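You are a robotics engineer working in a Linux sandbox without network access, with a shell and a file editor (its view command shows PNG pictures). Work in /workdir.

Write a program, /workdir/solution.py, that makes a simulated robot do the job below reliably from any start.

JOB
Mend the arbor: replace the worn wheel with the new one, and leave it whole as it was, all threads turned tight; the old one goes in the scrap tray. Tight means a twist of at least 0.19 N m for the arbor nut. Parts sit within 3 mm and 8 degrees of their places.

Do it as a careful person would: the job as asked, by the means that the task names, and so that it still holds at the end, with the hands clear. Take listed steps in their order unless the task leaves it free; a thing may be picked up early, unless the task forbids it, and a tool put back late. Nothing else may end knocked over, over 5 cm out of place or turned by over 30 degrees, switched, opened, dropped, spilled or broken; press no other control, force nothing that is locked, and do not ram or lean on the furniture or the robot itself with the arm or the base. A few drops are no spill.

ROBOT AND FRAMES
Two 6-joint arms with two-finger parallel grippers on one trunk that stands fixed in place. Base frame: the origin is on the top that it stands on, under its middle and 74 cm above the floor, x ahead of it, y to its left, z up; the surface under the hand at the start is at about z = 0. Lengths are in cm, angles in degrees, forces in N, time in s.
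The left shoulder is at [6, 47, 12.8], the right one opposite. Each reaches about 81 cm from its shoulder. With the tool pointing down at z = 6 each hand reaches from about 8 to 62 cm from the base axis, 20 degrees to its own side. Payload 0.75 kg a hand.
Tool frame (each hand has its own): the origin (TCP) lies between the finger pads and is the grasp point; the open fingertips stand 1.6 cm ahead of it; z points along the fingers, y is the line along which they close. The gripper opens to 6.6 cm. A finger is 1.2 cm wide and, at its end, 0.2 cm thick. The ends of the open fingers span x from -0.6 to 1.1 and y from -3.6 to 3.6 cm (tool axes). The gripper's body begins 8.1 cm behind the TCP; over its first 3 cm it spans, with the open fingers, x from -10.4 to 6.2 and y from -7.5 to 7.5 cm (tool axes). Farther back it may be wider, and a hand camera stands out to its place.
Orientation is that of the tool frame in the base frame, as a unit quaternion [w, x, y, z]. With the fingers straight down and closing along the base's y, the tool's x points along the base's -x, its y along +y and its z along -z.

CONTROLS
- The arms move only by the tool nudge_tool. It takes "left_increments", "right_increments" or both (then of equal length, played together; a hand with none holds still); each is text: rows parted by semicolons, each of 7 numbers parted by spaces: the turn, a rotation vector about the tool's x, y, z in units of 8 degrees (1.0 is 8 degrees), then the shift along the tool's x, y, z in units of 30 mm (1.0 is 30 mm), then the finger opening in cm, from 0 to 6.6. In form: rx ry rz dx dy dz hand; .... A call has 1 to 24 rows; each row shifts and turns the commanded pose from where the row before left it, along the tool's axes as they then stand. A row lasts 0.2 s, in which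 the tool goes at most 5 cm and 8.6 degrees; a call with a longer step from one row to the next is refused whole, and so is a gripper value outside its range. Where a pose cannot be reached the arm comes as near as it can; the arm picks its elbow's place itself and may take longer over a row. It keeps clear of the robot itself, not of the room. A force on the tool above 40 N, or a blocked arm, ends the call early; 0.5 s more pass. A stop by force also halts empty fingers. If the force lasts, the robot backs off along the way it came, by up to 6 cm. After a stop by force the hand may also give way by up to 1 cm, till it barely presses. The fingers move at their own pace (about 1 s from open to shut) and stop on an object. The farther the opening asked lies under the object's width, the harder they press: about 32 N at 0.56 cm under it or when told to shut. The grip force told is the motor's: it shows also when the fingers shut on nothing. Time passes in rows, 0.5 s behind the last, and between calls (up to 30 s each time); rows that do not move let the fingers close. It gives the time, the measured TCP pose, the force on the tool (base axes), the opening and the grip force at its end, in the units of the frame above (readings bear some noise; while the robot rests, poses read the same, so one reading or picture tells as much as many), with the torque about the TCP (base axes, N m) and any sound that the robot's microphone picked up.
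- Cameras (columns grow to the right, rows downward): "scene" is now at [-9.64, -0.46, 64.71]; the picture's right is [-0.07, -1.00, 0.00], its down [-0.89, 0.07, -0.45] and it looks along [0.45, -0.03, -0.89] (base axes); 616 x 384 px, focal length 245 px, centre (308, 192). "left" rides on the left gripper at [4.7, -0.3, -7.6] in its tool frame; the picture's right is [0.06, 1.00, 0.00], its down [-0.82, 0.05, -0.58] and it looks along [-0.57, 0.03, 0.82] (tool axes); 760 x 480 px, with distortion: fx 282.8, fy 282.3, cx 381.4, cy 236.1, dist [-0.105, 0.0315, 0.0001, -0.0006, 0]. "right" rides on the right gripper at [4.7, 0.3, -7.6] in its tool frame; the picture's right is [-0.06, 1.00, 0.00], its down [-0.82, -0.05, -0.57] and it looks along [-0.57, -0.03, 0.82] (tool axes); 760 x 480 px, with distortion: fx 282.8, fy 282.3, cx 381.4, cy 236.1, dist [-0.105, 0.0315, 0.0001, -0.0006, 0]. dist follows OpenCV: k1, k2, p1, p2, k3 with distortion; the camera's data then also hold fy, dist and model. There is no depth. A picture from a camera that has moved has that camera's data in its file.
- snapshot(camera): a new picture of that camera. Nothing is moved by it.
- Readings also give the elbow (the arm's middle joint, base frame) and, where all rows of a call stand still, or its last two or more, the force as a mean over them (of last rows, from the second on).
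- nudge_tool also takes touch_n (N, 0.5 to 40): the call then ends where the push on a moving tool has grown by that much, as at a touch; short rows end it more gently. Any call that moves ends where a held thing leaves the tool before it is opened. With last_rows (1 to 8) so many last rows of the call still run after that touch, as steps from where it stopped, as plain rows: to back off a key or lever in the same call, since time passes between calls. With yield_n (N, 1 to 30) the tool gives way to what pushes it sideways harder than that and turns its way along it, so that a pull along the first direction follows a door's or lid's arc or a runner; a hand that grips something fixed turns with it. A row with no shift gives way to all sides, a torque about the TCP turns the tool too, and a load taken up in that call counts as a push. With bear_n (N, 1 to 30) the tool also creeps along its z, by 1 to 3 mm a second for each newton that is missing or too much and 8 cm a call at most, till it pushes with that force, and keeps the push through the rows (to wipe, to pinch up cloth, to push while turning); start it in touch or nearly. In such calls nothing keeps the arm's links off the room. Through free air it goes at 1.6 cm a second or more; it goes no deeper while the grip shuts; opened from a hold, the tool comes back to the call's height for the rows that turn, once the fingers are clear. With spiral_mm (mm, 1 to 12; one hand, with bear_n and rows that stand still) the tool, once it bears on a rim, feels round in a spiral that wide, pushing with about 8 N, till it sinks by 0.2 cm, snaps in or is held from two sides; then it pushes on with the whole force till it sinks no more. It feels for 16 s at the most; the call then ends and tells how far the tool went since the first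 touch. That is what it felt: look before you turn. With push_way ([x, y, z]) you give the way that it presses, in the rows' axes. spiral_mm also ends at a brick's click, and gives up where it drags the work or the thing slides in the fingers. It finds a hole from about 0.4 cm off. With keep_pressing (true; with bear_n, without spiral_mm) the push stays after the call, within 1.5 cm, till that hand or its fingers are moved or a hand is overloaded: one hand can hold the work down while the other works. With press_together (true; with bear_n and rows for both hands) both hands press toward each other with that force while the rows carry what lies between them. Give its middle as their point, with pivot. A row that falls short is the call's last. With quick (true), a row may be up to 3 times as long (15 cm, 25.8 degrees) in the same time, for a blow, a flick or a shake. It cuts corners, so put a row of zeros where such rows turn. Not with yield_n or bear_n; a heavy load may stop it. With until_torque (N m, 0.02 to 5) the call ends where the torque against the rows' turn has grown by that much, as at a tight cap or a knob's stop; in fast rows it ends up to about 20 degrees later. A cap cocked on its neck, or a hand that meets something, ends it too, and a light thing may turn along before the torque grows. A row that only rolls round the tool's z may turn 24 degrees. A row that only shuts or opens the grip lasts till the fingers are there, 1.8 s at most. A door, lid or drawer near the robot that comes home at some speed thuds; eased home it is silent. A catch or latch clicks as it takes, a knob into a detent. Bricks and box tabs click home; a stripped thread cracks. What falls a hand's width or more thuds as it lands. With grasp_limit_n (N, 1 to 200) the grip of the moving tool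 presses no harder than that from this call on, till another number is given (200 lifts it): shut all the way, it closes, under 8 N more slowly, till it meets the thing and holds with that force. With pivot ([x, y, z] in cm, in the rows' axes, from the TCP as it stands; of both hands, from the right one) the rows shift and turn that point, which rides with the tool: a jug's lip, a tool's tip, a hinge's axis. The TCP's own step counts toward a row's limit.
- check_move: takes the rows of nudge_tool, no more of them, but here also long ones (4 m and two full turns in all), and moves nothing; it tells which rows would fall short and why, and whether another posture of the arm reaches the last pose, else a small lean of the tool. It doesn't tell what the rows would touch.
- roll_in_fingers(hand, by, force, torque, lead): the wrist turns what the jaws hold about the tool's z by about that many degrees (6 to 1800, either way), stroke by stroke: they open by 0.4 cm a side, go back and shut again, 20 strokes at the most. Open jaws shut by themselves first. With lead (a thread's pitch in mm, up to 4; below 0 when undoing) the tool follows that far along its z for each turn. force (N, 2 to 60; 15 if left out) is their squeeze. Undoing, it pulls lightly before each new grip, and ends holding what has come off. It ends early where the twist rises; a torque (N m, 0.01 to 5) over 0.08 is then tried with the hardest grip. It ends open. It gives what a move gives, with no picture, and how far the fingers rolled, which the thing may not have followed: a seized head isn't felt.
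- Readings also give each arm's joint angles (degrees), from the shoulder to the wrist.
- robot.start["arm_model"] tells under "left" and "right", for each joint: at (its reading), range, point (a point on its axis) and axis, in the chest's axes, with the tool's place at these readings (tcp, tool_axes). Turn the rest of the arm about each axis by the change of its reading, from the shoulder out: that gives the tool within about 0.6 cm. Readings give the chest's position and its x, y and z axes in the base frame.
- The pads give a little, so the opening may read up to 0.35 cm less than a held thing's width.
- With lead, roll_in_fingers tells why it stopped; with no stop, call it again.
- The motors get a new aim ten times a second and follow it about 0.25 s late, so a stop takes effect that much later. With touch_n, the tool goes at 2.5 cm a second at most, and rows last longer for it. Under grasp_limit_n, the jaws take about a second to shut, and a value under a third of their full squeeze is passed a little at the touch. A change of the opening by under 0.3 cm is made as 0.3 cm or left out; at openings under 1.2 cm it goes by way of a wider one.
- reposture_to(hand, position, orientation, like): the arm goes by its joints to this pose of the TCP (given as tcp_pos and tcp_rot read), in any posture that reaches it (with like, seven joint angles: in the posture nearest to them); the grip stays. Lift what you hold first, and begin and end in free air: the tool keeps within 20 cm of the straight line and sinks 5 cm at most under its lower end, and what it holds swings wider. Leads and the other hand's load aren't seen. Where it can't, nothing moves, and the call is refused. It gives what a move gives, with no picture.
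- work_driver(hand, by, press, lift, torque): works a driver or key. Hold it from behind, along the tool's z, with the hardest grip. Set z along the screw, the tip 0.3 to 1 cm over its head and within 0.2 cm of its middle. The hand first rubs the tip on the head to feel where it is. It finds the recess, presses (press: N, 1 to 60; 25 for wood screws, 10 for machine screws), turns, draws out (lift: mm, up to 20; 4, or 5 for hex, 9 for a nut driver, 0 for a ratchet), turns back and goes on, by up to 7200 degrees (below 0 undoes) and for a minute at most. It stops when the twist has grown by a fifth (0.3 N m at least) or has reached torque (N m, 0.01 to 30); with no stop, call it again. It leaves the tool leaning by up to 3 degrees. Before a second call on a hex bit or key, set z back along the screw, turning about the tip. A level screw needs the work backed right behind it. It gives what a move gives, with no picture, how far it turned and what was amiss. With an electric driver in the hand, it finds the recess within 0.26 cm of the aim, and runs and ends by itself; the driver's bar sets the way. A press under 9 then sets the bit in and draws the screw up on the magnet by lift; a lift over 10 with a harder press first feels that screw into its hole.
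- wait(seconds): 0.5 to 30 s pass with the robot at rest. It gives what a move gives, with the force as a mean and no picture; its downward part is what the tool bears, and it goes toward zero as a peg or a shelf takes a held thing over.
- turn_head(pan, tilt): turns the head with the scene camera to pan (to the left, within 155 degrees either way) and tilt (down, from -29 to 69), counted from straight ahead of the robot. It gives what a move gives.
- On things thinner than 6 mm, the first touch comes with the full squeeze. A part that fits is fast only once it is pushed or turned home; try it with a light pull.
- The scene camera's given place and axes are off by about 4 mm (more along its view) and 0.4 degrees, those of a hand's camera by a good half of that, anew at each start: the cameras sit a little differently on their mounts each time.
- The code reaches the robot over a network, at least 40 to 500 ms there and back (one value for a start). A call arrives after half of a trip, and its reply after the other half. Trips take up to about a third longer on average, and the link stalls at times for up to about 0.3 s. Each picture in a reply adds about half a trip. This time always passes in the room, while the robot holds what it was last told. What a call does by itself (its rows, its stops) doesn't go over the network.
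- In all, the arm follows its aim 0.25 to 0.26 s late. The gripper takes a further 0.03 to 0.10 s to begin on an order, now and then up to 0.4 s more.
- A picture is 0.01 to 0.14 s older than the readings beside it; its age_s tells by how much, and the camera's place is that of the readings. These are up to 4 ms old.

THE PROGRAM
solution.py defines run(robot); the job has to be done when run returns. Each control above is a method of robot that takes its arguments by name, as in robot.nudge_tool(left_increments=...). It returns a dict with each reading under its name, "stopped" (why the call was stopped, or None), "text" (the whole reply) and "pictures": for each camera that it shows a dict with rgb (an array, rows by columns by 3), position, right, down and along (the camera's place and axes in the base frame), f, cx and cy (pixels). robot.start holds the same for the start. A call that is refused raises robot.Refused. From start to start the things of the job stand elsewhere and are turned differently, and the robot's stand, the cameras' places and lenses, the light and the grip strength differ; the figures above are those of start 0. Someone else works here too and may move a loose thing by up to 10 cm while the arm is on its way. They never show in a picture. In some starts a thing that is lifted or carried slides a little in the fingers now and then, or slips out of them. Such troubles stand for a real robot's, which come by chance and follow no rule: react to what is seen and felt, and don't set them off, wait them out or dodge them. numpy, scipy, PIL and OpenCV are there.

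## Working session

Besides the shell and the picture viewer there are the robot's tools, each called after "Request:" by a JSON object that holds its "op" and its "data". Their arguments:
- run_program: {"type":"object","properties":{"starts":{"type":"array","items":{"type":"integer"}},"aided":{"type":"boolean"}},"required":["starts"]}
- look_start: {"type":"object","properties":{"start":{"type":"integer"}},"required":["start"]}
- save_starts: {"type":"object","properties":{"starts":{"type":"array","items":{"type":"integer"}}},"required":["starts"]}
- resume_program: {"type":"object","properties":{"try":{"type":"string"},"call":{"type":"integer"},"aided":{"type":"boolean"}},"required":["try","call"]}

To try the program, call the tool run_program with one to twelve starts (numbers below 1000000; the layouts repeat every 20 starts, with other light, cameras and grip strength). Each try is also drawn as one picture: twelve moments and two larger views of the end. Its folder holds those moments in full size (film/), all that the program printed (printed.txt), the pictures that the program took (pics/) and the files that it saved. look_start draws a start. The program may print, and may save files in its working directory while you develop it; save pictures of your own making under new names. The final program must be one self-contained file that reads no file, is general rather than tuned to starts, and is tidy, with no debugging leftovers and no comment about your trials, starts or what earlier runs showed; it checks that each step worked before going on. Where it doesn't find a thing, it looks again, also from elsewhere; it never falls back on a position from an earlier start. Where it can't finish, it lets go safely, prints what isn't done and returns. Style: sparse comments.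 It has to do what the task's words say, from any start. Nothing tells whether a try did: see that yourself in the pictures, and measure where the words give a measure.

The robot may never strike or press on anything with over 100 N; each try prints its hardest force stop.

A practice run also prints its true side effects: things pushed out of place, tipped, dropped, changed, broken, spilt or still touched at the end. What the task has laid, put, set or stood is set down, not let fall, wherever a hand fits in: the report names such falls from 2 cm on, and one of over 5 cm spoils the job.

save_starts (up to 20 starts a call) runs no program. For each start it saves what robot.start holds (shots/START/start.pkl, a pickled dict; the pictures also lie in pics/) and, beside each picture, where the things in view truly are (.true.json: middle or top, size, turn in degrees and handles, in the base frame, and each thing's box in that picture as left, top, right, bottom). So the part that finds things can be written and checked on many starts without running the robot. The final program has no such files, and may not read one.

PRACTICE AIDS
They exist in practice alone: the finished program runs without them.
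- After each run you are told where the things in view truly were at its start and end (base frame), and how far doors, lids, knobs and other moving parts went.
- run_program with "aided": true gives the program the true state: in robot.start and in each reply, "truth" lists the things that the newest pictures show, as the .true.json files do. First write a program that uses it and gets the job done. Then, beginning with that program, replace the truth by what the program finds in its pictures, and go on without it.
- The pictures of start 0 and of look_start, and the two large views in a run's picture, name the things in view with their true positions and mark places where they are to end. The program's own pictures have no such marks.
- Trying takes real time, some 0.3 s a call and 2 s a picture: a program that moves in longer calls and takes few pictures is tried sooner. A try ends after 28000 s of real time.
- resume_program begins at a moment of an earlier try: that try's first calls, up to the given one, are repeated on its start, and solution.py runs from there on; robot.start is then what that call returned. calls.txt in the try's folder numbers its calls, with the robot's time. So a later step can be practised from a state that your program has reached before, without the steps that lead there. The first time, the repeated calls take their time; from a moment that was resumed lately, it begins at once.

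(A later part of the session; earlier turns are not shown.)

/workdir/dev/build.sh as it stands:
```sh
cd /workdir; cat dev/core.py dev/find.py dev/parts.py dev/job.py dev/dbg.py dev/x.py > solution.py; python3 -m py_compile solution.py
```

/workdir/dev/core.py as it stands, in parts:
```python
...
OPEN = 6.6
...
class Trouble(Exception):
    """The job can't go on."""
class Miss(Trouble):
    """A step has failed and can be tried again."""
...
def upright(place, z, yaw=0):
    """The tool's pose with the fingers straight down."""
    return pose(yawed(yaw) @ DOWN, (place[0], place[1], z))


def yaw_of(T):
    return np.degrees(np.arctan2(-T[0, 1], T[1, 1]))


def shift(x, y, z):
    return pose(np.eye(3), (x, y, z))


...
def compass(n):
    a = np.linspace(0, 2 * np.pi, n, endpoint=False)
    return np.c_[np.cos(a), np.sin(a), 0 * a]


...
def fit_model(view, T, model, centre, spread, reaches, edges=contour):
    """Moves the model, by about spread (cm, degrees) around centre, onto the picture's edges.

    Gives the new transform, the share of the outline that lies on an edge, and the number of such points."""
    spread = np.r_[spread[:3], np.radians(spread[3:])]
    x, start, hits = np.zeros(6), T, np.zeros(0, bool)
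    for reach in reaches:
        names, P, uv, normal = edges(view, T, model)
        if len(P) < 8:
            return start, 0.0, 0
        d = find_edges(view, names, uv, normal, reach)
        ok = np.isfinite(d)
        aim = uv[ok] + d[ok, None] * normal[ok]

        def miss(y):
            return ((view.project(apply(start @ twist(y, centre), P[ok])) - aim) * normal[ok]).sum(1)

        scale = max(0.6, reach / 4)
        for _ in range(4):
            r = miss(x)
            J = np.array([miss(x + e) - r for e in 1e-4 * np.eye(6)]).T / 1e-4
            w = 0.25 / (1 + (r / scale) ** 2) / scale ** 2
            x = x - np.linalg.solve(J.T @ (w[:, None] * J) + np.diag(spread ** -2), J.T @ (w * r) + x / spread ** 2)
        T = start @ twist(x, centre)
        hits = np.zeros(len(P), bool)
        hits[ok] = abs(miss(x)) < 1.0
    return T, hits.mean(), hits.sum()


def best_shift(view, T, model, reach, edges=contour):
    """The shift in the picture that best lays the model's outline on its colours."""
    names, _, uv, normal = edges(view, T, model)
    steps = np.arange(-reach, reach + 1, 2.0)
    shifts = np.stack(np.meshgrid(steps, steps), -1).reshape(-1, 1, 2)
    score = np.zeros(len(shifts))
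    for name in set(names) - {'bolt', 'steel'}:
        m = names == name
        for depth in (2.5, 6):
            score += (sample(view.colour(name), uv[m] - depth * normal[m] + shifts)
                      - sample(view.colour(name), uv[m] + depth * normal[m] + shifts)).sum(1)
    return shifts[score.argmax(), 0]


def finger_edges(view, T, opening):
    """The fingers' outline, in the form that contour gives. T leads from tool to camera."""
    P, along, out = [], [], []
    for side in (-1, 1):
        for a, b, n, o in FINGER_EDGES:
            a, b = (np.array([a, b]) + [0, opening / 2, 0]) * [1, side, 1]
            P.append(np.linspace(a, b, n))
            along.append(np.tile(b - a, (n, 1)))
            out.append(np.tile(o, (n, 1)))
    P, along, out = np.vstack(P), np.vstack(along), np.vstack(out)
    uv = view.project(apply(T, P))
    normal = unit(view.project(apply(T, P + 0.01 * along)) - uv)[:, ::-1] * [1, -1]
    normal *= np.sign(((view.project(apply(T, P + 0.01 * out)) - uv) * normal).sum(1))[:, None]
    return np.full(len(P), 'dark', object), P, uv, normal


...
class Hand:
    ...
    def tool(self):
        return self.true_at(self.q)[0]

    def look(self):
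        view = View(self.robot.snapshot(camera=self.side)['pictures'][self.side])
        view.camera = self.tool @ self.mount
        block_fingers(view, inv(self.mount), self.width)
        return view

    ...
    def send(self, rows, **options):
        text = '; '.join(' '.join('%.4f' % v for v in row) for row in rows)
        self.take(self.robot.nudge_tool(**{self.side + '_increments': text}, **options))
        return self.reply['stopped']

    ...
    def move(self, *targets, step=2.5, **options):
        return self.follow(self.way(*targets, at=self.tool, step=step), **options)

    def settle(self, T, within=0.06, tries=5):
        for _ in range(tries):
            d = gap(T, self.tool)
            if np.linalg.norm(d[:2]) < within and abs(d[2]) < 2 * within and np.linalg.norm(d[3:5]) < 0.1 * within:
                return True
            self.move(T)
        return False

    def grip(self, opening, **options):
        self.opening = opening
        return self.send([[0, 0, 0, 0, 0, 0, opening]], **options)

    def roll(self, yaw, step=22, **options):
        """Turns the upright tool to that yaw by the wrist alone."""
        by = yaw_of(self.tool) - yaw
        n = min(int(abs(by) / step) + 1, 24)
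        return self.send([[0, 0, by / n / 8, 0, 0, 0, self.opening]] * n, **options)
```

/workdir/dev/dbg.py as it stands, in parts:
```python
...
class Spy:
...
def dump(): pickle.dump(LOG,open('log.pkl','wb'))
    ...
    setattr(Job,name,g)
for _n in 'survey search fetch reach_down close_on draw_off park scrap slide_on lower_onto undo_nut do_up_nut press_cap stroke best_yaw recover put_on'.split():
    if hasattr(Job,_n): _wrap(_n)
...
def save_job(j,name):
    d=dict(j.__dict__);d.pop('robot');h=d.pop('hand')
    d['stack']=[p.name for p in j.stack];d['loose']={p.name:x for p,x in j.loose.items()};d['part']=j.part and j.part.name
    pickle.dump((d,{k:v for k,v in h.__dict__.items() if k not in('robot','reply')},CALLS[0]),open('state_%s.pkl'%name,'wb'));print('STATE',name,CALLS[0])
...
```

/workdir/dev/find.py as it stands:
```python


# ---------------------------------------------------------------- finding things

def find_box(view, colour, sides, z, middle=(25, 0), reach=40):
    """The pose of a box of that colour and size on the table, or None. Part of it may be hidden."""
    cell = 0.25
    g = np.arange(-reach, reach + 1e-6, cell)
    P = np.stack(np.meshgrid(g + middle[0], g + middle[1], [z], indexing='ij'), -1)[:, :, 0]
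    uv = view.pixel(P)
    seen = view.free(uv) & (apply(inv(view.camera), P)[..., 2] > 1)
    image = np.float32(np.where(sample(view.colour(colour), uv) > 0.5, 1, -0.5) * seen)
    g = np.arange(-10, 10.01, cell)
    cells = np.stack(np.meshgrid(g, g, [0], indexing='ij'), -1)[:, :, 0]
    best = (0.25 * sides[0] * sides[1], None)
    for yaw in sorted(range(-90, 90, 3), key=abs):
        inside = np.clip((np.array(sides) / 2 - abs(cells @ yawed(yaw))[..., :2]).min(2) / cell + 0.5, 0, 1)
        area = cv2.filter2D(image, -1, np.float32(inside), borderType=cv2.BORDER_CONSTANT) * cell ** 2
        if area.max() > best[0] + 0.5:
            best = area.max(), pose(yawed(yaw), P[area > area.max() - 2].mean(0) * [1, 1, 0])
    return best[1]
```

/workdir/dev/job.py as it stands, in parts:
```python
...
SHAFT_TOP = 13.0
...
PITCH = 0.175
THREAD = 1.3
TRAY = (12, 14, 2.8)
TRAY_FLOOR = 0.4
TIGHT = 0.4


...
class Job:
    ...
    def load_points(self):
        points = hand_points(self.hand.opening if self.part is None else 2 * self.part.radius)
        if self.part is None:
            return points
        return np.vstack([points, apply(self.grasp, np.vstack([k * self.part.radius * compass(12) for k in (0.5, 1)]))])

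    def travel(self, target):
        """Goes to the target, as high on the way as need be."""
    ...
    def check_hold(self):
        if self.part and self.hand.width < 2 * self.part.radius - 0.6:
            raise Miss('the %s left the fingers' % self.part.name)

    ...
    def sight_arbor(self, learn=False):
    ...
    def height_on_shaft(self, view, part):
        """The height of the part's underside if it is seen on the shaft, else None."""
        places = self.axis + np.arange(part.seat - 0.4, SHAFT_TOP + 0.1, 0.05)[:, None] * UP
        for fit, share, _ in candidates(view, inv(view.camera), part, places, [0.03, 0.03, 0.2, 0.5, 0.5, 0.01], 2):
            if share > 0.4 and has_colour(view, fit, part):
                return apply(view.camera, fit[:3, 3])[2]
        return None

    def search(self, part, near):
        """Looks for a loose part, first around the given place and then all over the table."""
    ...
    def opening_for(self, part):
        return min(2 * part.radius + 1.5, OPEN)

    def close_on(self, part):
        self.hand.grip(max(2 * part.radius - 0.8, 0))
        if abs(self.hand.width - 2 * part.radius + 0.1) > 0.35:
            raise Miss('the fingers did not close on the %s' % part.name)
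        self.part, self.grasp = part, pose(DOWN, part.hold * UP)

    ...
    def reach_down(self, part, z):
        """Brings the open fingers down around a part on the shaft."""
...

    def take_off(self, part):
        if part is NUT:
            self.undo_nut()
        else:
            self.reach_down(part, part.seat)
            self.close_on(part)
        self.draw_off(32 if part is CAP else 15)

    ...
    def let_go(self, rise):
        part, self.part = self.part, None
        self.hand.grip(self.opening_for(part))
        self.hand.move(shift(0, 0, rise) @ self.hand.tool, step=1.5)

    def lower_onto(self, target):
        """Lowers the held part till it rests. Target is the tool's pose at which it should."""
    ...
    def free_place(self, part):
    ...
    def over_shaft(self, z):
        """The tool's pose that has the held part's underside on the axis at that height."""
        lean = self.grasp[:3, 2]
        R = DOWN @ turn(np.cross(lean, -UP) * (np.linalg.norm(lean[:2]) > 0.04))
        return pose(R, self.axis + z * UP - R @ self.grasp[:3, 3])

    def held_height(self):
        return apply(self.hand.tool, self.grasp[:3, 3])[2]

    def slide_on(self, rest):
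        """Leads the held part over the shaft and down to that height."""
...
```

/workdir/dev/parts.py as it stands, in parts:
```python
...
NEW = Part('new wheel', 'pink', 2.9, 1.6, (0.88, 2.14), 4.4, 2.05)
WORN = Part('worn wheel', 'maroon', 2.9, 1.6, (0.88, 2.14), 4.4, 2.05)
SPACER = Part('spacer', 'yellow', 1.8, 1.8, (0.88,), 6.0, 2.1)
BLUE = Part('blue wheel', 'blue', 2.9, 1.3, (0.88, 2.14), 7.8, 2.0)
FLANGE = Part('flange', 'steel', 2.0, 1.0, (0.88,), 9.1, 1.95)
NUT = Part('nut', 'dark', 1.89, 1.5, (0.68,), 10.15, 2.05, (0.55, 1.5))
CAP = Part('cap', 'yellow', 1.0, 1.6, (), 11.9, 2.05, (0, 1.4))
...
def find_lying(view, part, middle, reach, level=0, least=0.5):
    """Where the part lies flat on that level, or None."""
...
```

```bash
cd /workdir
python3 - <<'E'
s=open('dev/job.py').read()
s=s.replace("THREAD = 1.3\n","THREAD = 1.15\nSTROKE = (-125, 85)\n").replace("TIGHT = 0.4\n","TIGHT = 0.44\n")
s=s.replace("np.vstack([k * self.part.radius * compass(12) for k in (0.5, 1)])","np.vstack([k * self.part.radius * compass(12) for k in (0.2, 0.6, 1)])")
s=s.replace('''    def take_off(self, part):
''','''    def regrip_nut(self, z, yaw):
        hand = self.hand
        hand.grip(self.opening_for(NUT))
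        hand.roll(yaw)
        hand.settle(upright(self.axis, z + NUT.hold, yaw), 0.13, 3)
        self.close_on(NUT)

    def undo_nut(self):
        hand = self.hand
        self.reach_down(NUT, NUT.seat)
        risen = 0
        while risen < 2 * THREAD:
            self.regrip_nut(NUT.seat + min(risen, THREAD), STROKE[0])
            hand.roll(STROKE[1], 22 if risen else 9)
            risen += PITCH * (STROKE[1] - STROKE[0]) / 360
            if risen > THREAD + 0.05:
                hand.move(upright(self.axis, NUT.seat + THREAD + NUT.hold + 1.3, STROKE[1]), step=0.3, touch_n=15)
                self.check_hold()
                if self.held_height() > NUT.seat + THREAD + 0.75:
                    return
        raise Trouble('the nut does not come off')

    def take_off(self, part):
''')
s=s.replace('''        part = self.part
        place = self.free_place(part)
        self.travel(upright(place, 8))
        self.look()
''','''        part, view = self.part, self.look()
        for other, at in self.loose.items():
            found = find_lying(view, other, at, 12, least=0.65)
            if found is not None and np.linalg.norm(found - at) > 1.5:
                self.loose[other] = found
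        place = self.free_place(part)
        self.travel(upright(place, 5))
        self.look()
''')
a=s.index("        for _ in range(4):\n            hand.move(self.over_shaft(max(")
s=s[:a]+'''        for _ in range(4):
            hand.move(self.over_shaft(max(self.held_height() - 1.6, rest - 0.3)), step=0.2, touch_n=8)
            self.check_hold()
            if self.held_height() < SHAFT_TOP - 0.4:
                return
            hand.send([[0, 0, 0, 0, 0, 0, hand.opening]] * 2, bear_n=8, spiral_mm=4)
            self.check_hold()
        raise Miss('the %s does not find the shaft' % part.name)

    def slide_down(self, rest):
        for _ in range(4):
            if self.held_height() < rest + 0.25:
                return
            self.hand.move(self.over_shaft(rest - 0.3), step=0.4, touch_n=10)
            self.check_hold()
        raise Miss('the %s sticks on the shaft' % self.part.name)

    def turn_home(self):
        """Turns the nut on in small steps to the end of the stroke. Tells whether it has come tight."""
        hand, twists = self.hand, []
        while yaw_of(hand.tool) > STROKE[0] + 2:
            hand.send([[0, 0, 0.45, 0, 0, 0, hand.opening]] + [[0, 0, 0, 0, 0, 0, hand.opening]] * 2)
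            twists.append(hand.reply['left_torque'][2])
            if twists[-1] > TIGHT or sum(t > 0.6 * TIGHT for t in twists) > 12:
                return True
            if len(twists) > 2 and max(twists[-3:]) < 0.1:
                break
        return False

    def do_up_nut(self, z):
        hand, turned = self.hand, 0
        while turned < 360 * 2.2 * THREAD / PITCH:
            self.regrip_nut(max(z - PITCH * turned / 360, NUT.seat), STROKE[1])
            if turned < 400:
                hand.move(shift(0, 0, -0.15) @ hand.tool)
            for _ in range(4):
                if not hand.roll(STROKE[0], 15, until_torque=0.15) and hand.reply['left_torque'][2] < 0.15:
                    break
                if self.turn_home():
                    return
            turned += STROKE[1] - STROKE[0]
        raise Miss('the nut does not come tight')

    def press_cap(self):
        self.hand.move(self.over_shaft(CAP.seat - 2.2), step=0.15, touch_n=28)

    def put_on(self, part):
        rest = part.seat + {NUT: THREAD, CAP: 0.6}.get(part, 0)
        self.slide_on(rest)
        self.slide_down(rest)
        if part is NUT:
            self.do_up_nut(rest)
        if part is CAP:
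            self.press_cap()
        self.let_go(2.5)
        self.stack.append(part)
        self.hand.move(upright(self.axis, self.hand.tool[2, 3]))
        z = self.height_on_shaft(self.sight_arbor(), part)
        print('HEIGHT', part.name, z, part.seat)

    # ------------------------------------------------------------ the whole

    def recover(self, part):
        """Finds out where the part is after a step has failed."""
        hand = self.hand
        if self.part and hand.width > 2 * part.radius - 0.6:
            hand.move(shift(0, 0, 2) @ hand.tool, step=0.7, touch_n=20)
            return
        last = self.loose.get(part, hand.tool[:3, 3] * [1, 1, 0])
        self.part = None
        hand.grip(OPEN)
        if part in self.stack:
            self.stack.remove(part)
        if part not in self.loose:
            self.travel(upright(self.axis, 16.5))
            if self.height_on_shaft(self.sight_arbor(), part) is not None:
                self.stack.append(part)
                return
        self.search(part, last)

    def bring(self, part, deliver):
        for _ in range(6):
            try:
                if self.part is None:
                    (self.take_off if part in self.stack else self.fetch)(part)
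                return deliver()
            except Miss as miss:
                print('%s; trying again' % miss)
                self.recover(part)
        raise Trouble('the %s could not be moved' % part.name)

    def steps(self):
        steps = [('find the arbor', self.survey)]
        steps += [('take the %s off' % p.name, partial(self.bring, p, self.park)) for p in (CAP, NUT, FLANGE, BLUE, SPACER)]
        steps += [('put the worn wheel in the tray', partial(self.bring, WORN, self.scrap))]
        return steps + [('put the %s on' % p.name, partial(self.bring, p, partial(self.put_on, p)))
                        for p in (NEW, SPACER, BLUE, FLANGE, NUT, CAP)]
'''
open('dev/job.py','w').write(s)
s=open('dev/core.py').read()
s="from functools import partial\n\n"+s
open('dev/core.py','w').write(s)
s=open('dev/dbg.py').read()
s=s.replace("press_cap stroke best_yaw","press_cap turn_home slide_down best_yaw")
open('dev/dbg.py','w').write(s)
E
cat > dev/x.py <<'E'
def run(robot):
    robot=Spy(robot);j=JOB[0]=Job(robot)
    try:
        for k,(name,step) in enumerate(j.steps()):
            print('STEP',k,name);step();save_job(j,str(k))
        j.travel(upright(j.axis+(0,12,0),20))
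    except Trouble as e: print('TROUBLE',e)
    finally: dump()
    print('.\n'*1200)
E
sh dev/build.sh
```

```text
(no output)
```

Request:
{"op": "run_program", "data": {"starts": [1,2,4,9], "aided": true}}

```text
start 1: the program ran to its end; ended at 263 s after 184 calls; force stops 0; side effects: ws worn is still touched; picture: runs/015_start1/film.png
truly, at the start (base frame, cm): new wheel middle [20.2, 21.8, 0.8], turned 167.0 degrees; blue wheel middle [22.0, 5.0, 8.5], turned -90.0 degrees; arbor flange middle [22.0, 5.0, 9.6], turned -90.0 degrees; arbor nut middle [22.0, 5.0, 10.9], turned -90.0 degrees; thread cap middle [22.0, 5.0, 12.7], turned -90.0 degrees; worn wheel middle [22.0, 5.0, 5.2], turned -90.0 degrees; scrap tray top [22.0, -15.0, 0.4], turned -90.0 degrees; leaflet middle [49.2, 4.9, 13.3], turned -89.0 degrees; scrap tray middle [22.0, -15.0, 1.4], turned -90.0 degrees
truly, at the end (base frame, cm): arbor flange middle [22.0, 5.0, 3.9], turned -90.0 degrees; new wheel middle [20.2, 21.8, 0.8], turned 167.0 degrees; blue wheel middle [16.7, 29.7, 0.7], turned -90.0 degrees; arbor flange middle [9.1, 22.5, 0.5], turned -90.0 degrees; arbor nut middle [7.5, 15.0, 0.8], turned -158.0 degrees; thread cap middle [13.4, 17.9, 0.8], turned -90.0 degrees; worn wheel middle [22.4, -13.2, 8.0], turned 179.0 degrees; scrap tray top [22.0, -15.0, 0.4], turned -90.0 degrees; scrap tray middle [22.0, -15.0, 1.4], turned -90.0 degrees; leaflet middle [49.2, 4.9, 13.3], turned -89.0 degrees
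] yaw -90 F [ 2.  -7.1  2.2] T [0.26, -0.02, -0.02] w 5.69 g 32.2
TROUBLE the tray is out of reach
.
.
.
.
.
.
.
.
.
.
.
.
.
.
.
.
.
.
.
.
.
.
.
.
.
.
.
.
.
.
.
.
.
.
.
.
.
.
.
.
.
.
.
.
.
.
.
.
.
.
.
.
.
.
.
.
.
.
.
.
.
.
.
.
.
.
.
.
.
.
.
.
.
.
.
.
.
.
.
.
.
.
.
.
.
.
.
.
.
.
.
.
.
.
.
.
.
.
.
.
.
.
.
.
.
.
.
.
.
.
.
.
.
.
.
.
.
.
.
.
.
.
.
.
.
.
.
.
.
.
.
.
.
.
.
.
.
.
.
.
.
.
.
.
.
.
.
.
.
.
.
.
.
.
.
.
.
.
.
.
.
.
.
.
.
.
.
.
.
.
.
.
.
.
.
.
.
.
.
.
.
.
.
.
.
.
.
.
.
.
.
.
.
.
.
.
.
.
.
.
.
.
.
.
.
.
.
.
.
.
.
.
.
.
.
.
.
.
.
.
.
.
.
.
.
.
.
.
.
.
.
.
.
.
.
.
.
.
.
.
.
.
.
.
.
.
.
.
.
.
.
.
.
.
.
.
.
.
.
.
.
.
.
.
.
.
.
.
.
.
.
.
.
.
.
.
.
.
.
.
.
.
.
.
.
.
.
.
.
.
.
.
.
.
.
.
.
.
.
.
.
.
.
.
.
.
.
.
.
.
.
.
.
.
.
.
.
.
.
.
.
.
.
.
.
.
.
.
.
.
.
.
.
.
.
.
.
.
.
.
.
.
.
.
.
.
.
.
.
.
.
.
.
.
.
.
.
.
.
.
.
.
.
.
.
.
.
.
.
.
.
.
.
.
.
.
.
.
.
.
.
.
.
.
.
.
.
.
.
.
.
.
.
.
.
.
.
.
.
.
.
.
.
.
.
.
.
.
.
.
.
.
.
.
.
.
.
.
.
.
.
.
.
.
.
.
.
.
.
.
.
.
.
.
.
.
.
.
.
.
.
.
.
.
.
.
.
.
.
.
.
.
.
.
.
.
.
.
.
.
.
.
.
.
.
.
.
.
.
.
.
.
.
.
.
.
.
.
.
.
.
.
.
.
.
.
.
.
.
.
.
.
.
.
.
.
.
.
.
.
.
.
.
.
.
.
.
.
.
.
.
.
.
.
.
.
.
.
.
.
.
.
.
.
.
.
.
.
.
.
.
.
.
.
.
.
.
.
.
.
.
.
.
.
.
.
.
.
.
.
.
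.
.
.
.
.
.
.
.
.
.
.
.
.
.
.
.
.
.
.
.
.
.
.
.
.
.
.
.
.
.
.
.
.
.
.
.
.
.
.
.
.
.
.
.
.
.
.
.
.
.
.
.
.
.
.
.
.
.
.
.
.
.
.
.
.
.
.
.
.
.
.
.
.
.
.
.
.
.
.
.
.
.
.
.
.
.
.
.
.
.
.
.
.
.
.
.
.
.
.
.
.
.
.
.
.
.
.
.
.
.
.
.
.
.
.
.
.
.
.
.
.
.
.
.
.
.
.
.
.
.
.
.
.
.
.
.
.
.
.
.
.
.
.
.
.
.
.
.
.
.
.
.
.
.
.
.
.
.
.
.
.
.
.
.
.
.
.
.
.
.
.
.
.
.
.
.
.
.
.
.
.
.
.
.
.
.
.
.
.
.
.
.
.
.
.
.
.
.
.
.
.
.
.
.
.
.
.
.
.
.
.
.
.
.
.
.
.
.
.
.
.
.
.
.
.
.
.
.
.
.
.
.
.
.
.
.
.
.
.
.
.
.
.
.
.
.
.
.
.
.
.
.
.
.
.
.
.
.
.
.
.
.
.
.
.
.
.
.
.
.
.
.
.
.
.
.
.
.
.
.
.
.
.
.
.
.
.
.
.
.
.
.
.
.
.
.
.
.
.
.
.
.
.
.
.
.
.
.
.
.
.
.
.
.
.
.
.
.
.
.
.
.
.
.
.
.
.
.
.
.
.
.
.
.
.
.
.
.
.
.
.
.
.
.
.
.
.
.
.
.
.
.
.
.
.
.
.
.
.
.
.
.
.
.
.
.
.
.
.
.
.
.
.
.
.
.
.
.
.
.
.
.
.
.
.
.
.
.
.
.
.
.
.
.
.
.
.
.
.
.
.
.
.
.
.
.
.
.
.
.
.
.
.
.
.
.
.
.
.
.
.
.
.
.
.
.
.
.
.
.
.
.
.
.
.
.
.
.
.
.
.
.
.
.
.
.
.
.
.
.
.
.
.
.
.
.
.
.
.
.
.
.
.
.
.
.
.
.
.
.
.
.
.
.
.
.
.
.
.
.
.
.
.
.
.
.
.
.
.
.
.
.
.
.
.
.
.
.
.
.
.
.
.
.
.
.
.
.
.
.
.
.
.
.
.
.
.
.
.
.
.
.
.
.
.
.
.
.
.
.
.
.
.
.
.
.
.
.
.
.
.
.
.
.
.
.
.
.
.
.
.
.
.
.
.
.
.
.
.
.
.
.
.
.
.
.
.
.
.
.
.
.
.
.
.
.
.
.
.
.
.
.
.
.
.
.
.
.
.
.
.
.
.
.
.
.
.
.
.
.
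.
.
.
.
.
.
.
.
.
.
.
.
.
.
.
.
.
.
.
.
.
.
.
.
.
.
.
.
.
.
.
.
.
.
.
.
.
.
.
.
.
.
.
.
.
.
.
.
.

start 2: the program ran to its end; ended at 281 s after 211 calls; force stops 0; side effects: ws spacer is still touched; picture: runs/015_start2/film.png
truly, at the start (base frame, cm): new wheel middle [10.3, 13.9, 0.8], turned 102.0 degrees; blue wheel middle [27.0, 5.0, 8.5], turned -90.0 degrees; arbor flange middle [27.0, 5.0, 9.6], turned -90.0 degrees; arbor nut middle [27.0, 5.0, 10.9], turned -90.0 degrees; thread cap middle [27.0, 5.0, 12.7], turned -90.0 degrees; worn wheel middle [27.0, 5.0, 5.2], turned -90.0 degrees; scrap tray top [27.0, -15.0, 0.4], turned -90.0 degrees; scrap tray middle [27.0, -15.0, 1.4], turned -90.0 degrees; leaflet middle [49.0, 22.9, 13.3], turned -75.0 degrees
truly, at the end (base frame, cm): arbor flange middle [27.0, 5.0, 3.9], turned -90.0 degrees; new wheel middle [10.3, 13.9, 0.8], turned 102.0 degrees; wheel spacer middle [21.5, 18.1, 4.1], turned -86.0 degrees; blue wheel middle [14.1, 22.8, 0.7], turned -89.0 degrees; arbor nut middle [21.7, 17.5, 0.8], turned -162.0 degrees; thread cap middle [27.5, 18.2, 0.8], turned -90.0 degrees; worn wheel middle [27.0, 5.0, 5.2], turned -90.0 degrees; scrap tray top [27.0, -15.0, 0.4], turned -90.0 degrees; leaflet middle [49.0, 22.9, 13.3], turned -75.0 degrees; scrap tray middle [27.0, -15.0, 1.4], turned -90.0 degrees
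aw 0 F [ 0.5 -0.3 -6.5] T [-0.24, -0.08, 0.01] w 3.52 g 32.0
TROUBLE the spacer could not be moved
.
.
.
.
.
.
.
.
.
.
.
.
.
.
.
.
.
.
.
.
.
.
.
.
.
.
.
.
.
.
.
.
.
.
.
.
.
.
.
.
.
.
.
.
.
.
.
.
.
.
.
.
.
.
.
.
.
.
.
.
.
.
.
.
.
.
.
.
.
.
.
.
.
.
.
.
.
.
.
.
.
.
.
.
.
.
.
.
.
.
.
.
.
.
.
.
.
.
.
.
.
.
.
.
.
.
.
.
.
.
.
.
.
.
.
.
.
.
.
.
.
.
.
.
.
.
.
.
.
.
.
.
.
.
.
.
.
.
.
.
.
.
.
.
.
.
.
.
.
.
.
.
.
.
.
.
.
.
.
.
.
.
.
.
.
.
.
.
.
.
.
.
.
.
.
.
.
.
.
.
.
.
.
.
.
.
.
.
.
.
.
.
.
.
.
.
.
.
.
.
.
.
.
.
.
.
.
.
.
.
.
.
.
.
.
.
.
.
.
.
.
.
.
.
.
.
.
.
.
.
.
.
.
.
.
.
.
.
.
.
.
.
.
.
.
.
.
.
.
.
.
.
.
.
.
.
.
.
.
.
.
.
.
.
.
.
.
.
.
.
.
.
.
.
.
.
.
.
.
.
.
.
.
.
.
.
.
.
.
.
.
.
.
.
.
.
.
.
.
.
.
.
.
.
.
.
.
.
.
.
.
.
.
.
.
.
.
.
.
.
.
.
.
.
.
.
.
.
.
.
.
.
.
.
.
.
.
.
.
.
.
.
.
.
.
.
.
.
.
.
.
.
.
.
.
.
.
.
.
.
.
.
.
.
.
.
.
.
.
.
.
.
.
.
.
.
.
.
.
.
.
.
.
.
.
.
.
.
.
.
.
.
.
.
.
.
.
.
.
.
.
.
.
.
.
.
.
.
.
.
.
.
.
.
.
.
.
.
.
.
.
.
.
.
.
.
.
.
.
.
.
.
.
.
.
.
.
.
.
.
.
.
.
.
.
.
.
.
.
.
.
.
.
.
.
.
.
.
.
.
.
.
.
.
.
.
.
.
.
.
.
.
.
.
.
.
.
.
.
.
.
.
.
.
.
.
.
.
.
.
.
.
.
.
.
.
.
.
.
.
.
.
.
.
.
.
.
.
.
.
.
.
.
.
.
.
.
.
.
.
.
.
.
.
.
.
.
.
.
.
.
.
.
.
.
.
.
.
.
.
.
.
.
.
.
.
.
.
.
.
.
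.
.
.
.
.
.
.
.
.
.
.
.
.
.
.
.
.
.
.
.
.
.
.
.
.
.
.
.
.
.
.
.
.
.
.
.
.
.
.
.
.
.
.
.
.
.
.
.
.
.
.
.
.
.
.
.
.
.
.
.
.
.
.
.
.
.
.
.
.
.
.
.
.
.
.
.
.
.
.
.
.
.
.
.
.
.
.
.
.
.
.
.
.
.
.
.
.
.
.
.
.
.
.
.
.
.
.
.
.
.
.
.
.
.
.
.
.
.
.
.
.
.
.
.
.
.
.
.
.
.
.
.
.
.
.
.
.
.
.
.
.
.
.
.
.
.
.
.
.
.
.
.
.
.
.
.
.
.
.
.
.
.
.
.
.
.
.
.
.
.
.
.
.
.
.
.
.
.
.
.
.
.
.
.
.
.
.
.
.
.
.
.
.
.
.
.
.
.
.
.
.
.
.
.
.
.
.
.
.
.
.
.
.
.
.
.
.
.
.
.
.
.
.
.
.
.
.
.
.
.
.
.
.
.
.
.
.
.
.
.
.
.
.
.
.
.
.
.
.
.
.
.
.
.
.
.
.
.
.
.
.
.
.
.
.
.
.
.
.
.
.
.
.
.
.
.
.
.
.
.
.
.
.
.
.
.
.
.
.
.
.
.
.
.
.
.
.
.
.
.
.
.
.
.
.
.
.
.
.
.
.
.
.
.
.
.
.
.
.
.
.
.
.
.
.
.
.
.
.
.
.
.
.
.
.
.
.
.
.
.
.
.
.
.
.
.
.
.
.
.
.
.
.
.
.
.
.
.
.
.
.
.
.
.
.
.
.
.
.
.
.
.
.
.
.
.
.
.
.
.
.
.
.
.
.
.
.
.
.
.
.
.
.
.
.
.
.
.
.
.
.
.
.
.
.
.
.
.
.
.
.
.
.
.
.
.
.
.
.
.
.
.
.
.
.
.
.
.
.
.
.
.
.
.
.
.
.
.
.
.
.
.
.
.
.
.
.
.
.
.
.
.
.
.
.
.
.
.
.
.
.
.
.
.
.
.
.
.
.
.
.
.
.
.
.
.
.
.
.
.
.
.
.
.
.
.
.
.
.
.
.
.
.
.
.
.
.
.
.
.
.
.
.
.
.
.
.
.
.
.
.
.
.
.
.
.
.
.
.
.
.
.
.
.
.
.
.
.
.
.
.
.
.
.
.
.
.
.
.
.
.
.
.
.
.
.
.
.
.
.
.
.
.
.
.
.
.
.
.
.
.
.
.
.
.
.
.
.
.
.
.
.
.
.
.
.
.
.
.
.
.
.
.
.
.
.
.
.
.
.
.
.
.
.
.
.
.
.
.
.
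.
.
.
.
.
.
.
.
.
.
.
.
.
.
.
.
.
.
.
.
.
.
.
.
.
.
.
.
.
.
.
.
.
.
.
.
.
.
.
.
.
.
.
.
.
.
.
.
.

start 4: the program ran to its end; ended at 314 s after 224 calls; force stops 0; side effects: ws worn is still touched; picture: runs/015_start4/film.png
truly, at the start (base frame, cm): new wheel middle [18.6, 9.1, 0.8], turned 9.0 degrees; blue wheel middle [27.0, 5.0, 8.5], turned -90.0 degrees; arbor flange middle [27.0, 5.0, 9.6], turned -90.0 degrees; arbor nut middle [27.0, 5.0, 10.9], turned -90.0 degrees; thread cap middle [27.0, 5.0, 12.7], turned -90.0 degrees; worn wheel middle [27.0, 5.0, 5.2], turned -90.0 degrees; scrap tray top [27.0, -15.0, 0.4], turned -90.0 degrees; leaflet middle [47.8, 9.7, 13.3], turned -81.0 degrees; scrap tray middle [27.0, -15.0, 1.4], turned -90.0 degrees
truly, at the end (base frame, cm): arbor flange middle [27.0, 5.0, 3.9], turned -90.0 degrees; new wheel middle [18.6, 9.1, 0.8], turned 9.0 degrees; wheel spacer middle [18.6, 23.7, 0.9], turned -91.0 degrees; blue wheel middle [27.5, 25.2, 0.7], turned -90.0 degrees; arbor flange middle [13.8, 16.2, 0.5], turned -90.0 degrees; arbor nut middle [21.6, 18.0, 0.8], turned -109.0 degrees; thread cap middle [27.4, 17.8, 0.8], turned -90.0 degrees; worn wheel middle [27.5, -12.6, 8.4], turned -180.0 degrees; scrap tray top [27.0, -15.0, 0.4], turned -90.0 degrees; scrap tray middle [27.0, -15.0, 1.4], turned -90.0 degrees; leaflet middle [47.8, 9.7, 13.3], turned -81.0 degrees
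 ] yaw -90 F [-5.9 16.7 -2.3] T [0.21, -0.03, 0.02] w 5.71 g 32.3
TROUBLE the tray is out of reach
.
.
.
.
.
.
.
.
.
.
.
.
.
.
.
.
.
.
.
.
.
.
.
.
.
.
.
.
.
.
.
.
.
.
.
.
.
.
.
.
.
.
.
.
.
.
.
.
.
.
.
.
.
.
.
.
.
.
.
.
.
.
.
.
.
.
.
.
.
.
.
.
.
.
.
.
.
.
.
.
.
.
.
.
.
.
.
.
.
.
.
.
.
.
.
.
.
.
.
.
.
.
.
.
.
.
.
.
.
.
.
.
.
.
.
.
.
.
.
.
.
.
.
.
.
.
.
.
.
.
.
.
.
.
.
.
.
.
.
.
.
.
.
.
.
.
.
.
.
.
.
.
.
.
.
.
.
.
.
.
.
.
.
.
.
.
.
.
.
.
.
.
.
.
.
.
.
.
.
.
.
.
.
.
.
.
.
.
.
.
.
.
.
.
.
.
.
.
.
.
.
.
.
.
.
.
.
.
.
.
.
.
.
.
.
.
.
.
.
.
.
.
.
.
.
.
.
.
.
.
.
.
.
.
.
.
.
.
.
.
.
.
.
.
.
.
.
.
.
.
.
.
.
.
.
.
.
.
.
.
.
.
.
.
.
.
.
.
.
.
.
.
.
.
.
.
.
.
.
.
.
.
.
.
.
.
.
.
.
.
.
.
.
.
.
.
.
.
.
.
.
.
.
.
.
.
.
.
.
.
.
.
.
.
.
.
.
.
.
.
.
.
.
.
.
.
.
.
.
.
.
.
.
.
.
.
.
.
.
.
.
.
.
.
.
.
.
.
.
.
.
.
.
.
.
.
.
.
.
.
.
.
.
.
.
.
.
.
.
.
.
.
.
.
.
.
.
.
.
.
.
.
.
.
.
.
.
.
.
.
.
.
.
.
.
.
.
.
.
.
.
.
.
.
.
.
.
.
.
.
.
.
.
.
.
.
.
.
.
.
.
.
.
.
.
.
.
.
.
.
.
.
.
.
.
.
.
.
.
.
.
.
.
.
.
.
.
.
.
.
.
.
.
.
.
.
.
.
.
.
.
.
.
.
.
.
.
.
.
.
.
.
.
.
.
.
.
.
.
.
.
.
.
.
.
.
.
.
.
.
.
.
.
.
.
.
.
.
.
.
.
.
.
.
.
.
.
.
.
.
.
.
.
.
.
.
.
.
.
.
.
.
.
.
.
.
.
.
.
.
.
.
.
.
.
.
.
.
.
.
.
.
.
.
.
.
.
.
.
.
.
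.
.
.
.
.
.
.
.
.
.
.
.
.
.
.
.
.
.
.
.
.
.
.
.
.
.
.
.
.
.
.
.
.
.
.
.
.
.
.
.
.
.
.
.
.
.
.
.
.
.
.
.
.
.
.
.
.
.
.
.
.
.
.
.
.
.
.
.
.
.
.
.
.
.
.
.
.
.
.
.
.
.
.
.
.
.
.
.
.
.
.
.
.
.
.
.
.
.
.
.
.
.
.
.
.
.
.
.
.
.
.
.
.
.
.
.
.
.
.
.
.
.
.
.
.
.
.
.
.
.
.
.
.
.
.
.
.
.
.
.
.
.
.
.
.
.
.
.
.
.
.
.
.
.
.
.
.
.
.
.
.
.
.
.
.
.
.
.
.
.
.
.
.
.
.
.
.
.
.
.
.
.
.
.
.
.
.
.
.
.
.
.
.
.
.
.
.
.
.
.
.
.
.
.
.
.
.
.
.
.
.
.
.
.
.
.
.
.
.
.
.
.
.
.
.
.
.
.
.
.
.
.
.
.
.
.
.
.
.
.
.
.
.
.
.
.
.
.
.
.
.
.
.
.
.
.
.
.
.
.
.
.
.
.
.
.
.
.
.
.
.
.
.
.
.
.
.
.
.
.
.
.
.
.
.
.
.
.
.
.
.
.
.
.
.
.
.
.
.
.
.
.
.
.
.
.
.
.
.
.
.
.
.
.
.
.
.
.
.
.
.
.
.
.
.
.
.
.
.
.
.
.
.
.
.
.
.
.
.
.
.
.
.
.
.
.
.
.
.
.
.
.
.
.
.
.
.
.
.
.
.
.
.
.
.
.
.
.
.
.
.
.
.
.
.
.
.
.
.
.
.
.
.
.
.
.
.
.
.
.
.
.
.
.
.
.
.
.
.
.
.
.
.
.
.
.
.
.
.
.
.
.
.
.
.
.
.
.
.
.
.
.
.
.
.
.
.
.
.
.
.
.
.
.
.
.
.
.
.
.
.
.
.
.
.
.
.
.
.
.
.
.
.
.
.
.
.
.
.
.
.
.
.
.
.
.
.
.
.
.
.
.
.
.
.
.
.
.
.
.
.
.
.
.
.
.
.
.
.
.
.
.
.
.
.
.
.
.
.
.
.
.
.
.
.
.
.
.
.
.
.
.
.
.
.
.
.
.
.
.
.
.
.
.
.
.
.
.
.
.
.
.
.
.
.
.
.
.
.
.
.
.
.
.
.
.
.
.
.
.
.
.
.
.
.
.
.
.
.
.
.
.
.
.
.
.
.
.
.
.
.
.
.
.
.
.
.
.
.
.
.
.
.
.
.
.
.
.
.
.
.
.
.
.
.
.
.
.
.
.
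.
.
.
.
.
.
.
.
.
.
.
.
.
.
.
.
.
.
.
.
.
.
.
.
.
.
.
.
.
.
.
.
.
.
.
.
.
.
.
.
.
.
.
.
.
.
.
.
.

start 9: the program ran to its end; ended at 463 s after 303 calls; force stops 0; side effects: ws worn is still touched; picture: runs/015_start9/film.png
truly, at the start (base frame, cm): new wheel middle [36.6, 6.8, 0.8], turned 58.0 degrees; wheel spacer middle [27.0, 5.0, 6.9], turned -90.0 degrees; blue wheel middle [27.0, 5.0, 8.5], turned -90.0 degrees; arbor flange middle [27.0, 5.0, 9.6], turned -90.0 degrees; arbor nut middle [27.0, 5.0, 10.9], turned -90.0 degrees; thread cap middle [27.0, 5.0, 12.7], turned -90.0 degrees; worn wheel middle [27.0, 5.0, 5.2], turned -90.0 degrees; scrap tray top [27.0, -15.0, 0.4], turned -90.0 degrees; scrap tray middle [27.0, -15.0, 1.4], turned -90.0 degrees; leaflet middle [57.9, 5.9, 13.3], turned -99.0 degrees
truly, at the end (base frame, cm): arbor flange middle [27.0, 5.0, 3.9], turned -90.0 degrees; new wheel middle [36.6, 6.8, 0.8], turned 58.0 degrees; wheel spacer middle [17.1, 23.7, 0.9], turned -90.0 degrees; blue wheel middle [27.9, 25.1, 0.7], turned -90.0 degrees; arbor flange middle [14.1, 16.2, 0.5], turned -90.0 degrees; arbor nut middle [21.3, 17.5, 0.8], turned 137.0 degrees; thread cap middle [27.6, 17.8, 0.8], turned -90.0 degrees; worn wheel middle [27.5, -13.2, 7.9], turned 179.0 degrees; scrap tray top [27.0, -15.0, 0.4], turned -90.0 degrees; scrap tray middle [27.0, -15.0, 1.4], turned -90.0 degrees; leaflet middle [57.9, 5.9, 13.3], turned -99.0 degrees
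] yaw -90 F [  4.2 -10.2   1.8] T [0.16, 0.03, 0.0] w 5.71 g 32.6
TROUBLE the tray is out of reach
.
.
.
.
.
.
.
.
.
.
.
.
.
.
.
.
.
.
.
.
.
.
.
.
.
.
.
.
.
.
.
.
.
.
.
.
.
.
.
.
.
.
.
.
.
.
.
.
.
.
.
.
.
.
.
.
.
.
.
.
.
.
.
.
.
.
.
.
.
.
.
.
.
.
.
.
.
.
.
.
.
.
.
.
.
.
.
.
.
.
.
.
.
.
.
.
.
.
.
.
.
.
.
.
.
.
.
.
.
.
.
.
.
.
.
.
.
.
.
.
.
.
.
.
.
.
.
.
.
.
.
.
.
.
.
.
.
.
.
.
.
.
.
.
.
.
.
.
.
.
.
.
.
.
.
.
.
.
.
.
.
.
.
.
.
.
.
.
.
.
.
.
.
.
.
.
.
.
.
.
.
.
.
.
.
.
.
.
.
.
.
.
.
.
.
.
.
.
.
.
.
.
.
.
.
.
.
.
.
.
.
.
.
.
.
.
.
.
.
.
.
.
.
.
.
.
.
.
.
.
.
.
.
.
.
.
.
.
.
.
.
.
.
.
.
.
.
.
.
.
.
.
.
.
.
.
.
.
.
.
.
.
.
.
.
.
.
.
.
.
.
.
.
.
.
.
.
.
.
.
.
.
.
.
.
.
.
.
.
.
.
.
.
.
.
.
.
.
.
.
.
.
.
.
.
.
.
.
.
.
.
.
.
.
.
.
.
.
.
.
.
.
.
.
.
.
.
.
.
.
.
.
.
.
.
.
.
.
.
.
.
.
.
.
.
.
.
.
.
.
.
.
.
.
.
.
.
.
.
.
.
.
.
.
.
.
.
.
.
.
.
.
.
.
.
.
.
.
.
.
.
.
.
.
.
.
.
.
.
.
.
.
.
.
.
.
.
.
.
.
.
.
.
.
.
.
.
.
.
.
.
.
.
.
.
.
.
.
.
.
.
.
.
.
.
.
.
.
.
.
.
.
.
.
.
.
.
.
.
.
.
.
.
.
.
.
.
.
.
.
.
.
.
.
.
.
.
.
.
.
.
.
.
.
.
.
.
.
.
.
.
.
.
.
.
.
.
.
.
.
.
.
.
.
.
.
.
.
.
.
.
.
.
.
.
.
.
.
.
.
.
.
.
.
.
.
.
.
.
.
.
.
.
.
.
.
.
.
.
.
.
.
.
.
.
.
.
.
.
.
.
.
.
.
.
.
.
.
.
.
.
.
.
.
.
.
.
.
.
.
.
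.
.
.
.
.
.
.
.
.
.
.
.
.
.
.
.
.
.
.
.
.
.
.
.
.
.
.
.
.
.
.
.
.
.
.
.
.
.
.
.
.
.
.
.
.
.
.
.
.
.
.
.
.
.
.
.
.
.
.
.
.
.
.
.
.
.
.
.
.
.
.
.
.
.
.
.
.
.
.
.
.
.
.
.
.
.
.
.
.
.
.
.
.
.
.
.
.
.
.
.
.
.
.
.
.
.
.
.
.
.
.
.
.
.
.
.
.
.
.
.
.
.
.
.
.
.
.
.
.
.
.
.
.
.
.
.
.
.
.
.
.
.
.
.
.
.
.
.
.
.
.
.
.
.
.
.
.
.
.
.
.
.
.
.
.
.
.
.
.
.
.
.
.
.
.
.
.
.
.
.
.
.
.
.
.
.
.
.
.
.
.
.
.
.
.
.
.
.
.
.
.
.
.
.
.
.
.
.
.
.
.
.
.
.
.
.
.
.
.
.
.
.
.
.
.
.
.
.
.
.
.
.
.
.
.
.
.
.
.
.
.
.
.
.
.
.
.
.
.
.
.
.
.
.
.
.
.
.
.
.
.
.
.
.
.
.
.
.
.
.
.
.
.
.
.
.
.
.
.
.
.
.
.
.
.
.
.
.
.
.
.
.
.
.
.
.
.
.
.
.
.
.
.
.
.
.
.
.
.
.
.
.
.
.
.
.
.
.
.
.
.
.
.
.
.
.
.
.
.
.
.
.
.
.
.
.
.
.
.
.
.
.
.
.
.
.
.
.
.
.
.
.
.
.
.
.
.
.
.
.
.
.
.
.
.
.
.
.
.
.
.
.
.
.
.
.
.
.
.
.
.
.
.
.
.
.
.
.
.
.
.
.
.
.
.
.
.
.
.
.
.
.
.
.
.
.
.
.
.
.
.
.
.
.
.
.
.
.
.
.
.
.
.
.
.
.
.
.
.
.
.
.
.
.
.
.
.
.
.
.
.
.
.
.
.
.
.
.
.
.
.
.
.
.
.
.
.
.
.
.
.
.
.
.
.
.
.
.
.
.
.
.
.
.
.
.
.
.
.
.
.
.
.
.
.
.
.
.
.
.
.
.
.
.
.
.
.
.
.
.
.
.
.
.
.
.
.
.
.
.
.
.
.
.
.
.
.
.
.
.
.
.
.
.
.
.
.
.
.
.
.
.
.
.
.
.
.
.
.
.
.
.
.
.
.
.
.
.
.
.
.
.
.
.
.
.
.
.
.
.
.
.
.
.
.
.
.
.
.
.
.
.
.
.
.
.
.
.
.
.
.
.
.
.
.
.
.
.
.
.
.
.
.
.
.
.
.
.
.
.
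.
.
.
.
.
.
.
.
.
.
.
.
.
.
.
.
.
.
.
.
.
.
.
.
.
.
.
.
.
.
.
.
.
.
.
.
.
.
.
.
.
.
.
.
.
.
.
.
.
```

```bash
cd /workdir; for d in runs/01[5-8]*; do echo $d; grep -E "TROUBLE|again|HEIGHT|!!|Error|None|heard" $d/printed.txt | cut -c1-170 | head -30; done
```

```text
runs/015_start1
      >> #19 heard: pop
      find_lying L12 cap None
      find_lying L16 cap None
      find_lying L16 nut None
      find_lying L20 cap None
      find_lying L20 nut None
      find_lying L20 flange None
      find_lying L24 cap None
      find_lying L24 nut None
      find_lying L24 flange None
  !! scrap  the tray is out of reach
TROUBLE the tray is out of reach
runs/015_start2
      >> #22 heard: pop
      find_lying L8 new wheel None
      find_lying L12 new wheel None
      find_lying L12 cap None
      find_lying L16 new wheel None
      find_lying L20 new wheel None
      find_lying L24 new wheel None
      find_lying L24 blue wheel None
  !! park  something lies under the spacer
something lies under the spacer; trying again
      find_lying L26 new wheel None
      find_lying L26 cap None
      find_lying L26 nut None
      find_lying L26 flange None
      find_lying L26 blue wheel None
  !! park  something lies under the spacer
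something lies under the spacer; trying again
      find_lying L28 new wheel None
      find_lying L28 cap None
      find_lying L28 nut None
      find_lying L28 flange None
      find_lying L28 blue wheel None
  !! park  something lies under the spacer
something lies under the spacer; trying again
      find_lying L30 new wheel None
      find_lying L30 cap None
      find_lying L30 nut None
      find_lying L30 flange None
      find_lying L30 blue wheel None
  !! park  something lies under the spacer
runs/015_start4
      >> #18 heard: pop
      find_lying L8 new wheel None
  !! undo_nut  the nut left the fingers
the nut left the fingers; trying again
  !! close_on nut the fingers did not close on the nut
  !! undo_nut  the fingers did not close on the nut
the fingers did not close on the nut; trying again
  !! close_on nut the fingers did not close on the nut
  !! undo_nut  the fingers did not close on the nut
the fingers did not close on the nut; trying again
      find_lying L18 cap None
      find_lying L22 new wheel None
      find_lying L26 new wheel None
      find_lying L26 flange None
      find_lying L30 new wheel None
      find_lying L30 flange None
  !! scrap  the tray is out of reach
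TROUBLE the tray is out of reach
runs/015_start9
      >> #21 heard: pop
      find_lying L8 new wheel None
  !! undo_nut  the nut left the fingers
the nut left the fingers; trying again
      find_lying L15 cap None
      find_lying L19 new wheel None
      find_lying L23 new wheel None
      find_lying L23 flange None
      find_lying L27 new wheel None
      find_lying L27 flange None
  !! scrap  the tray is out of reach
TROUBLE the tray is out of reach
```

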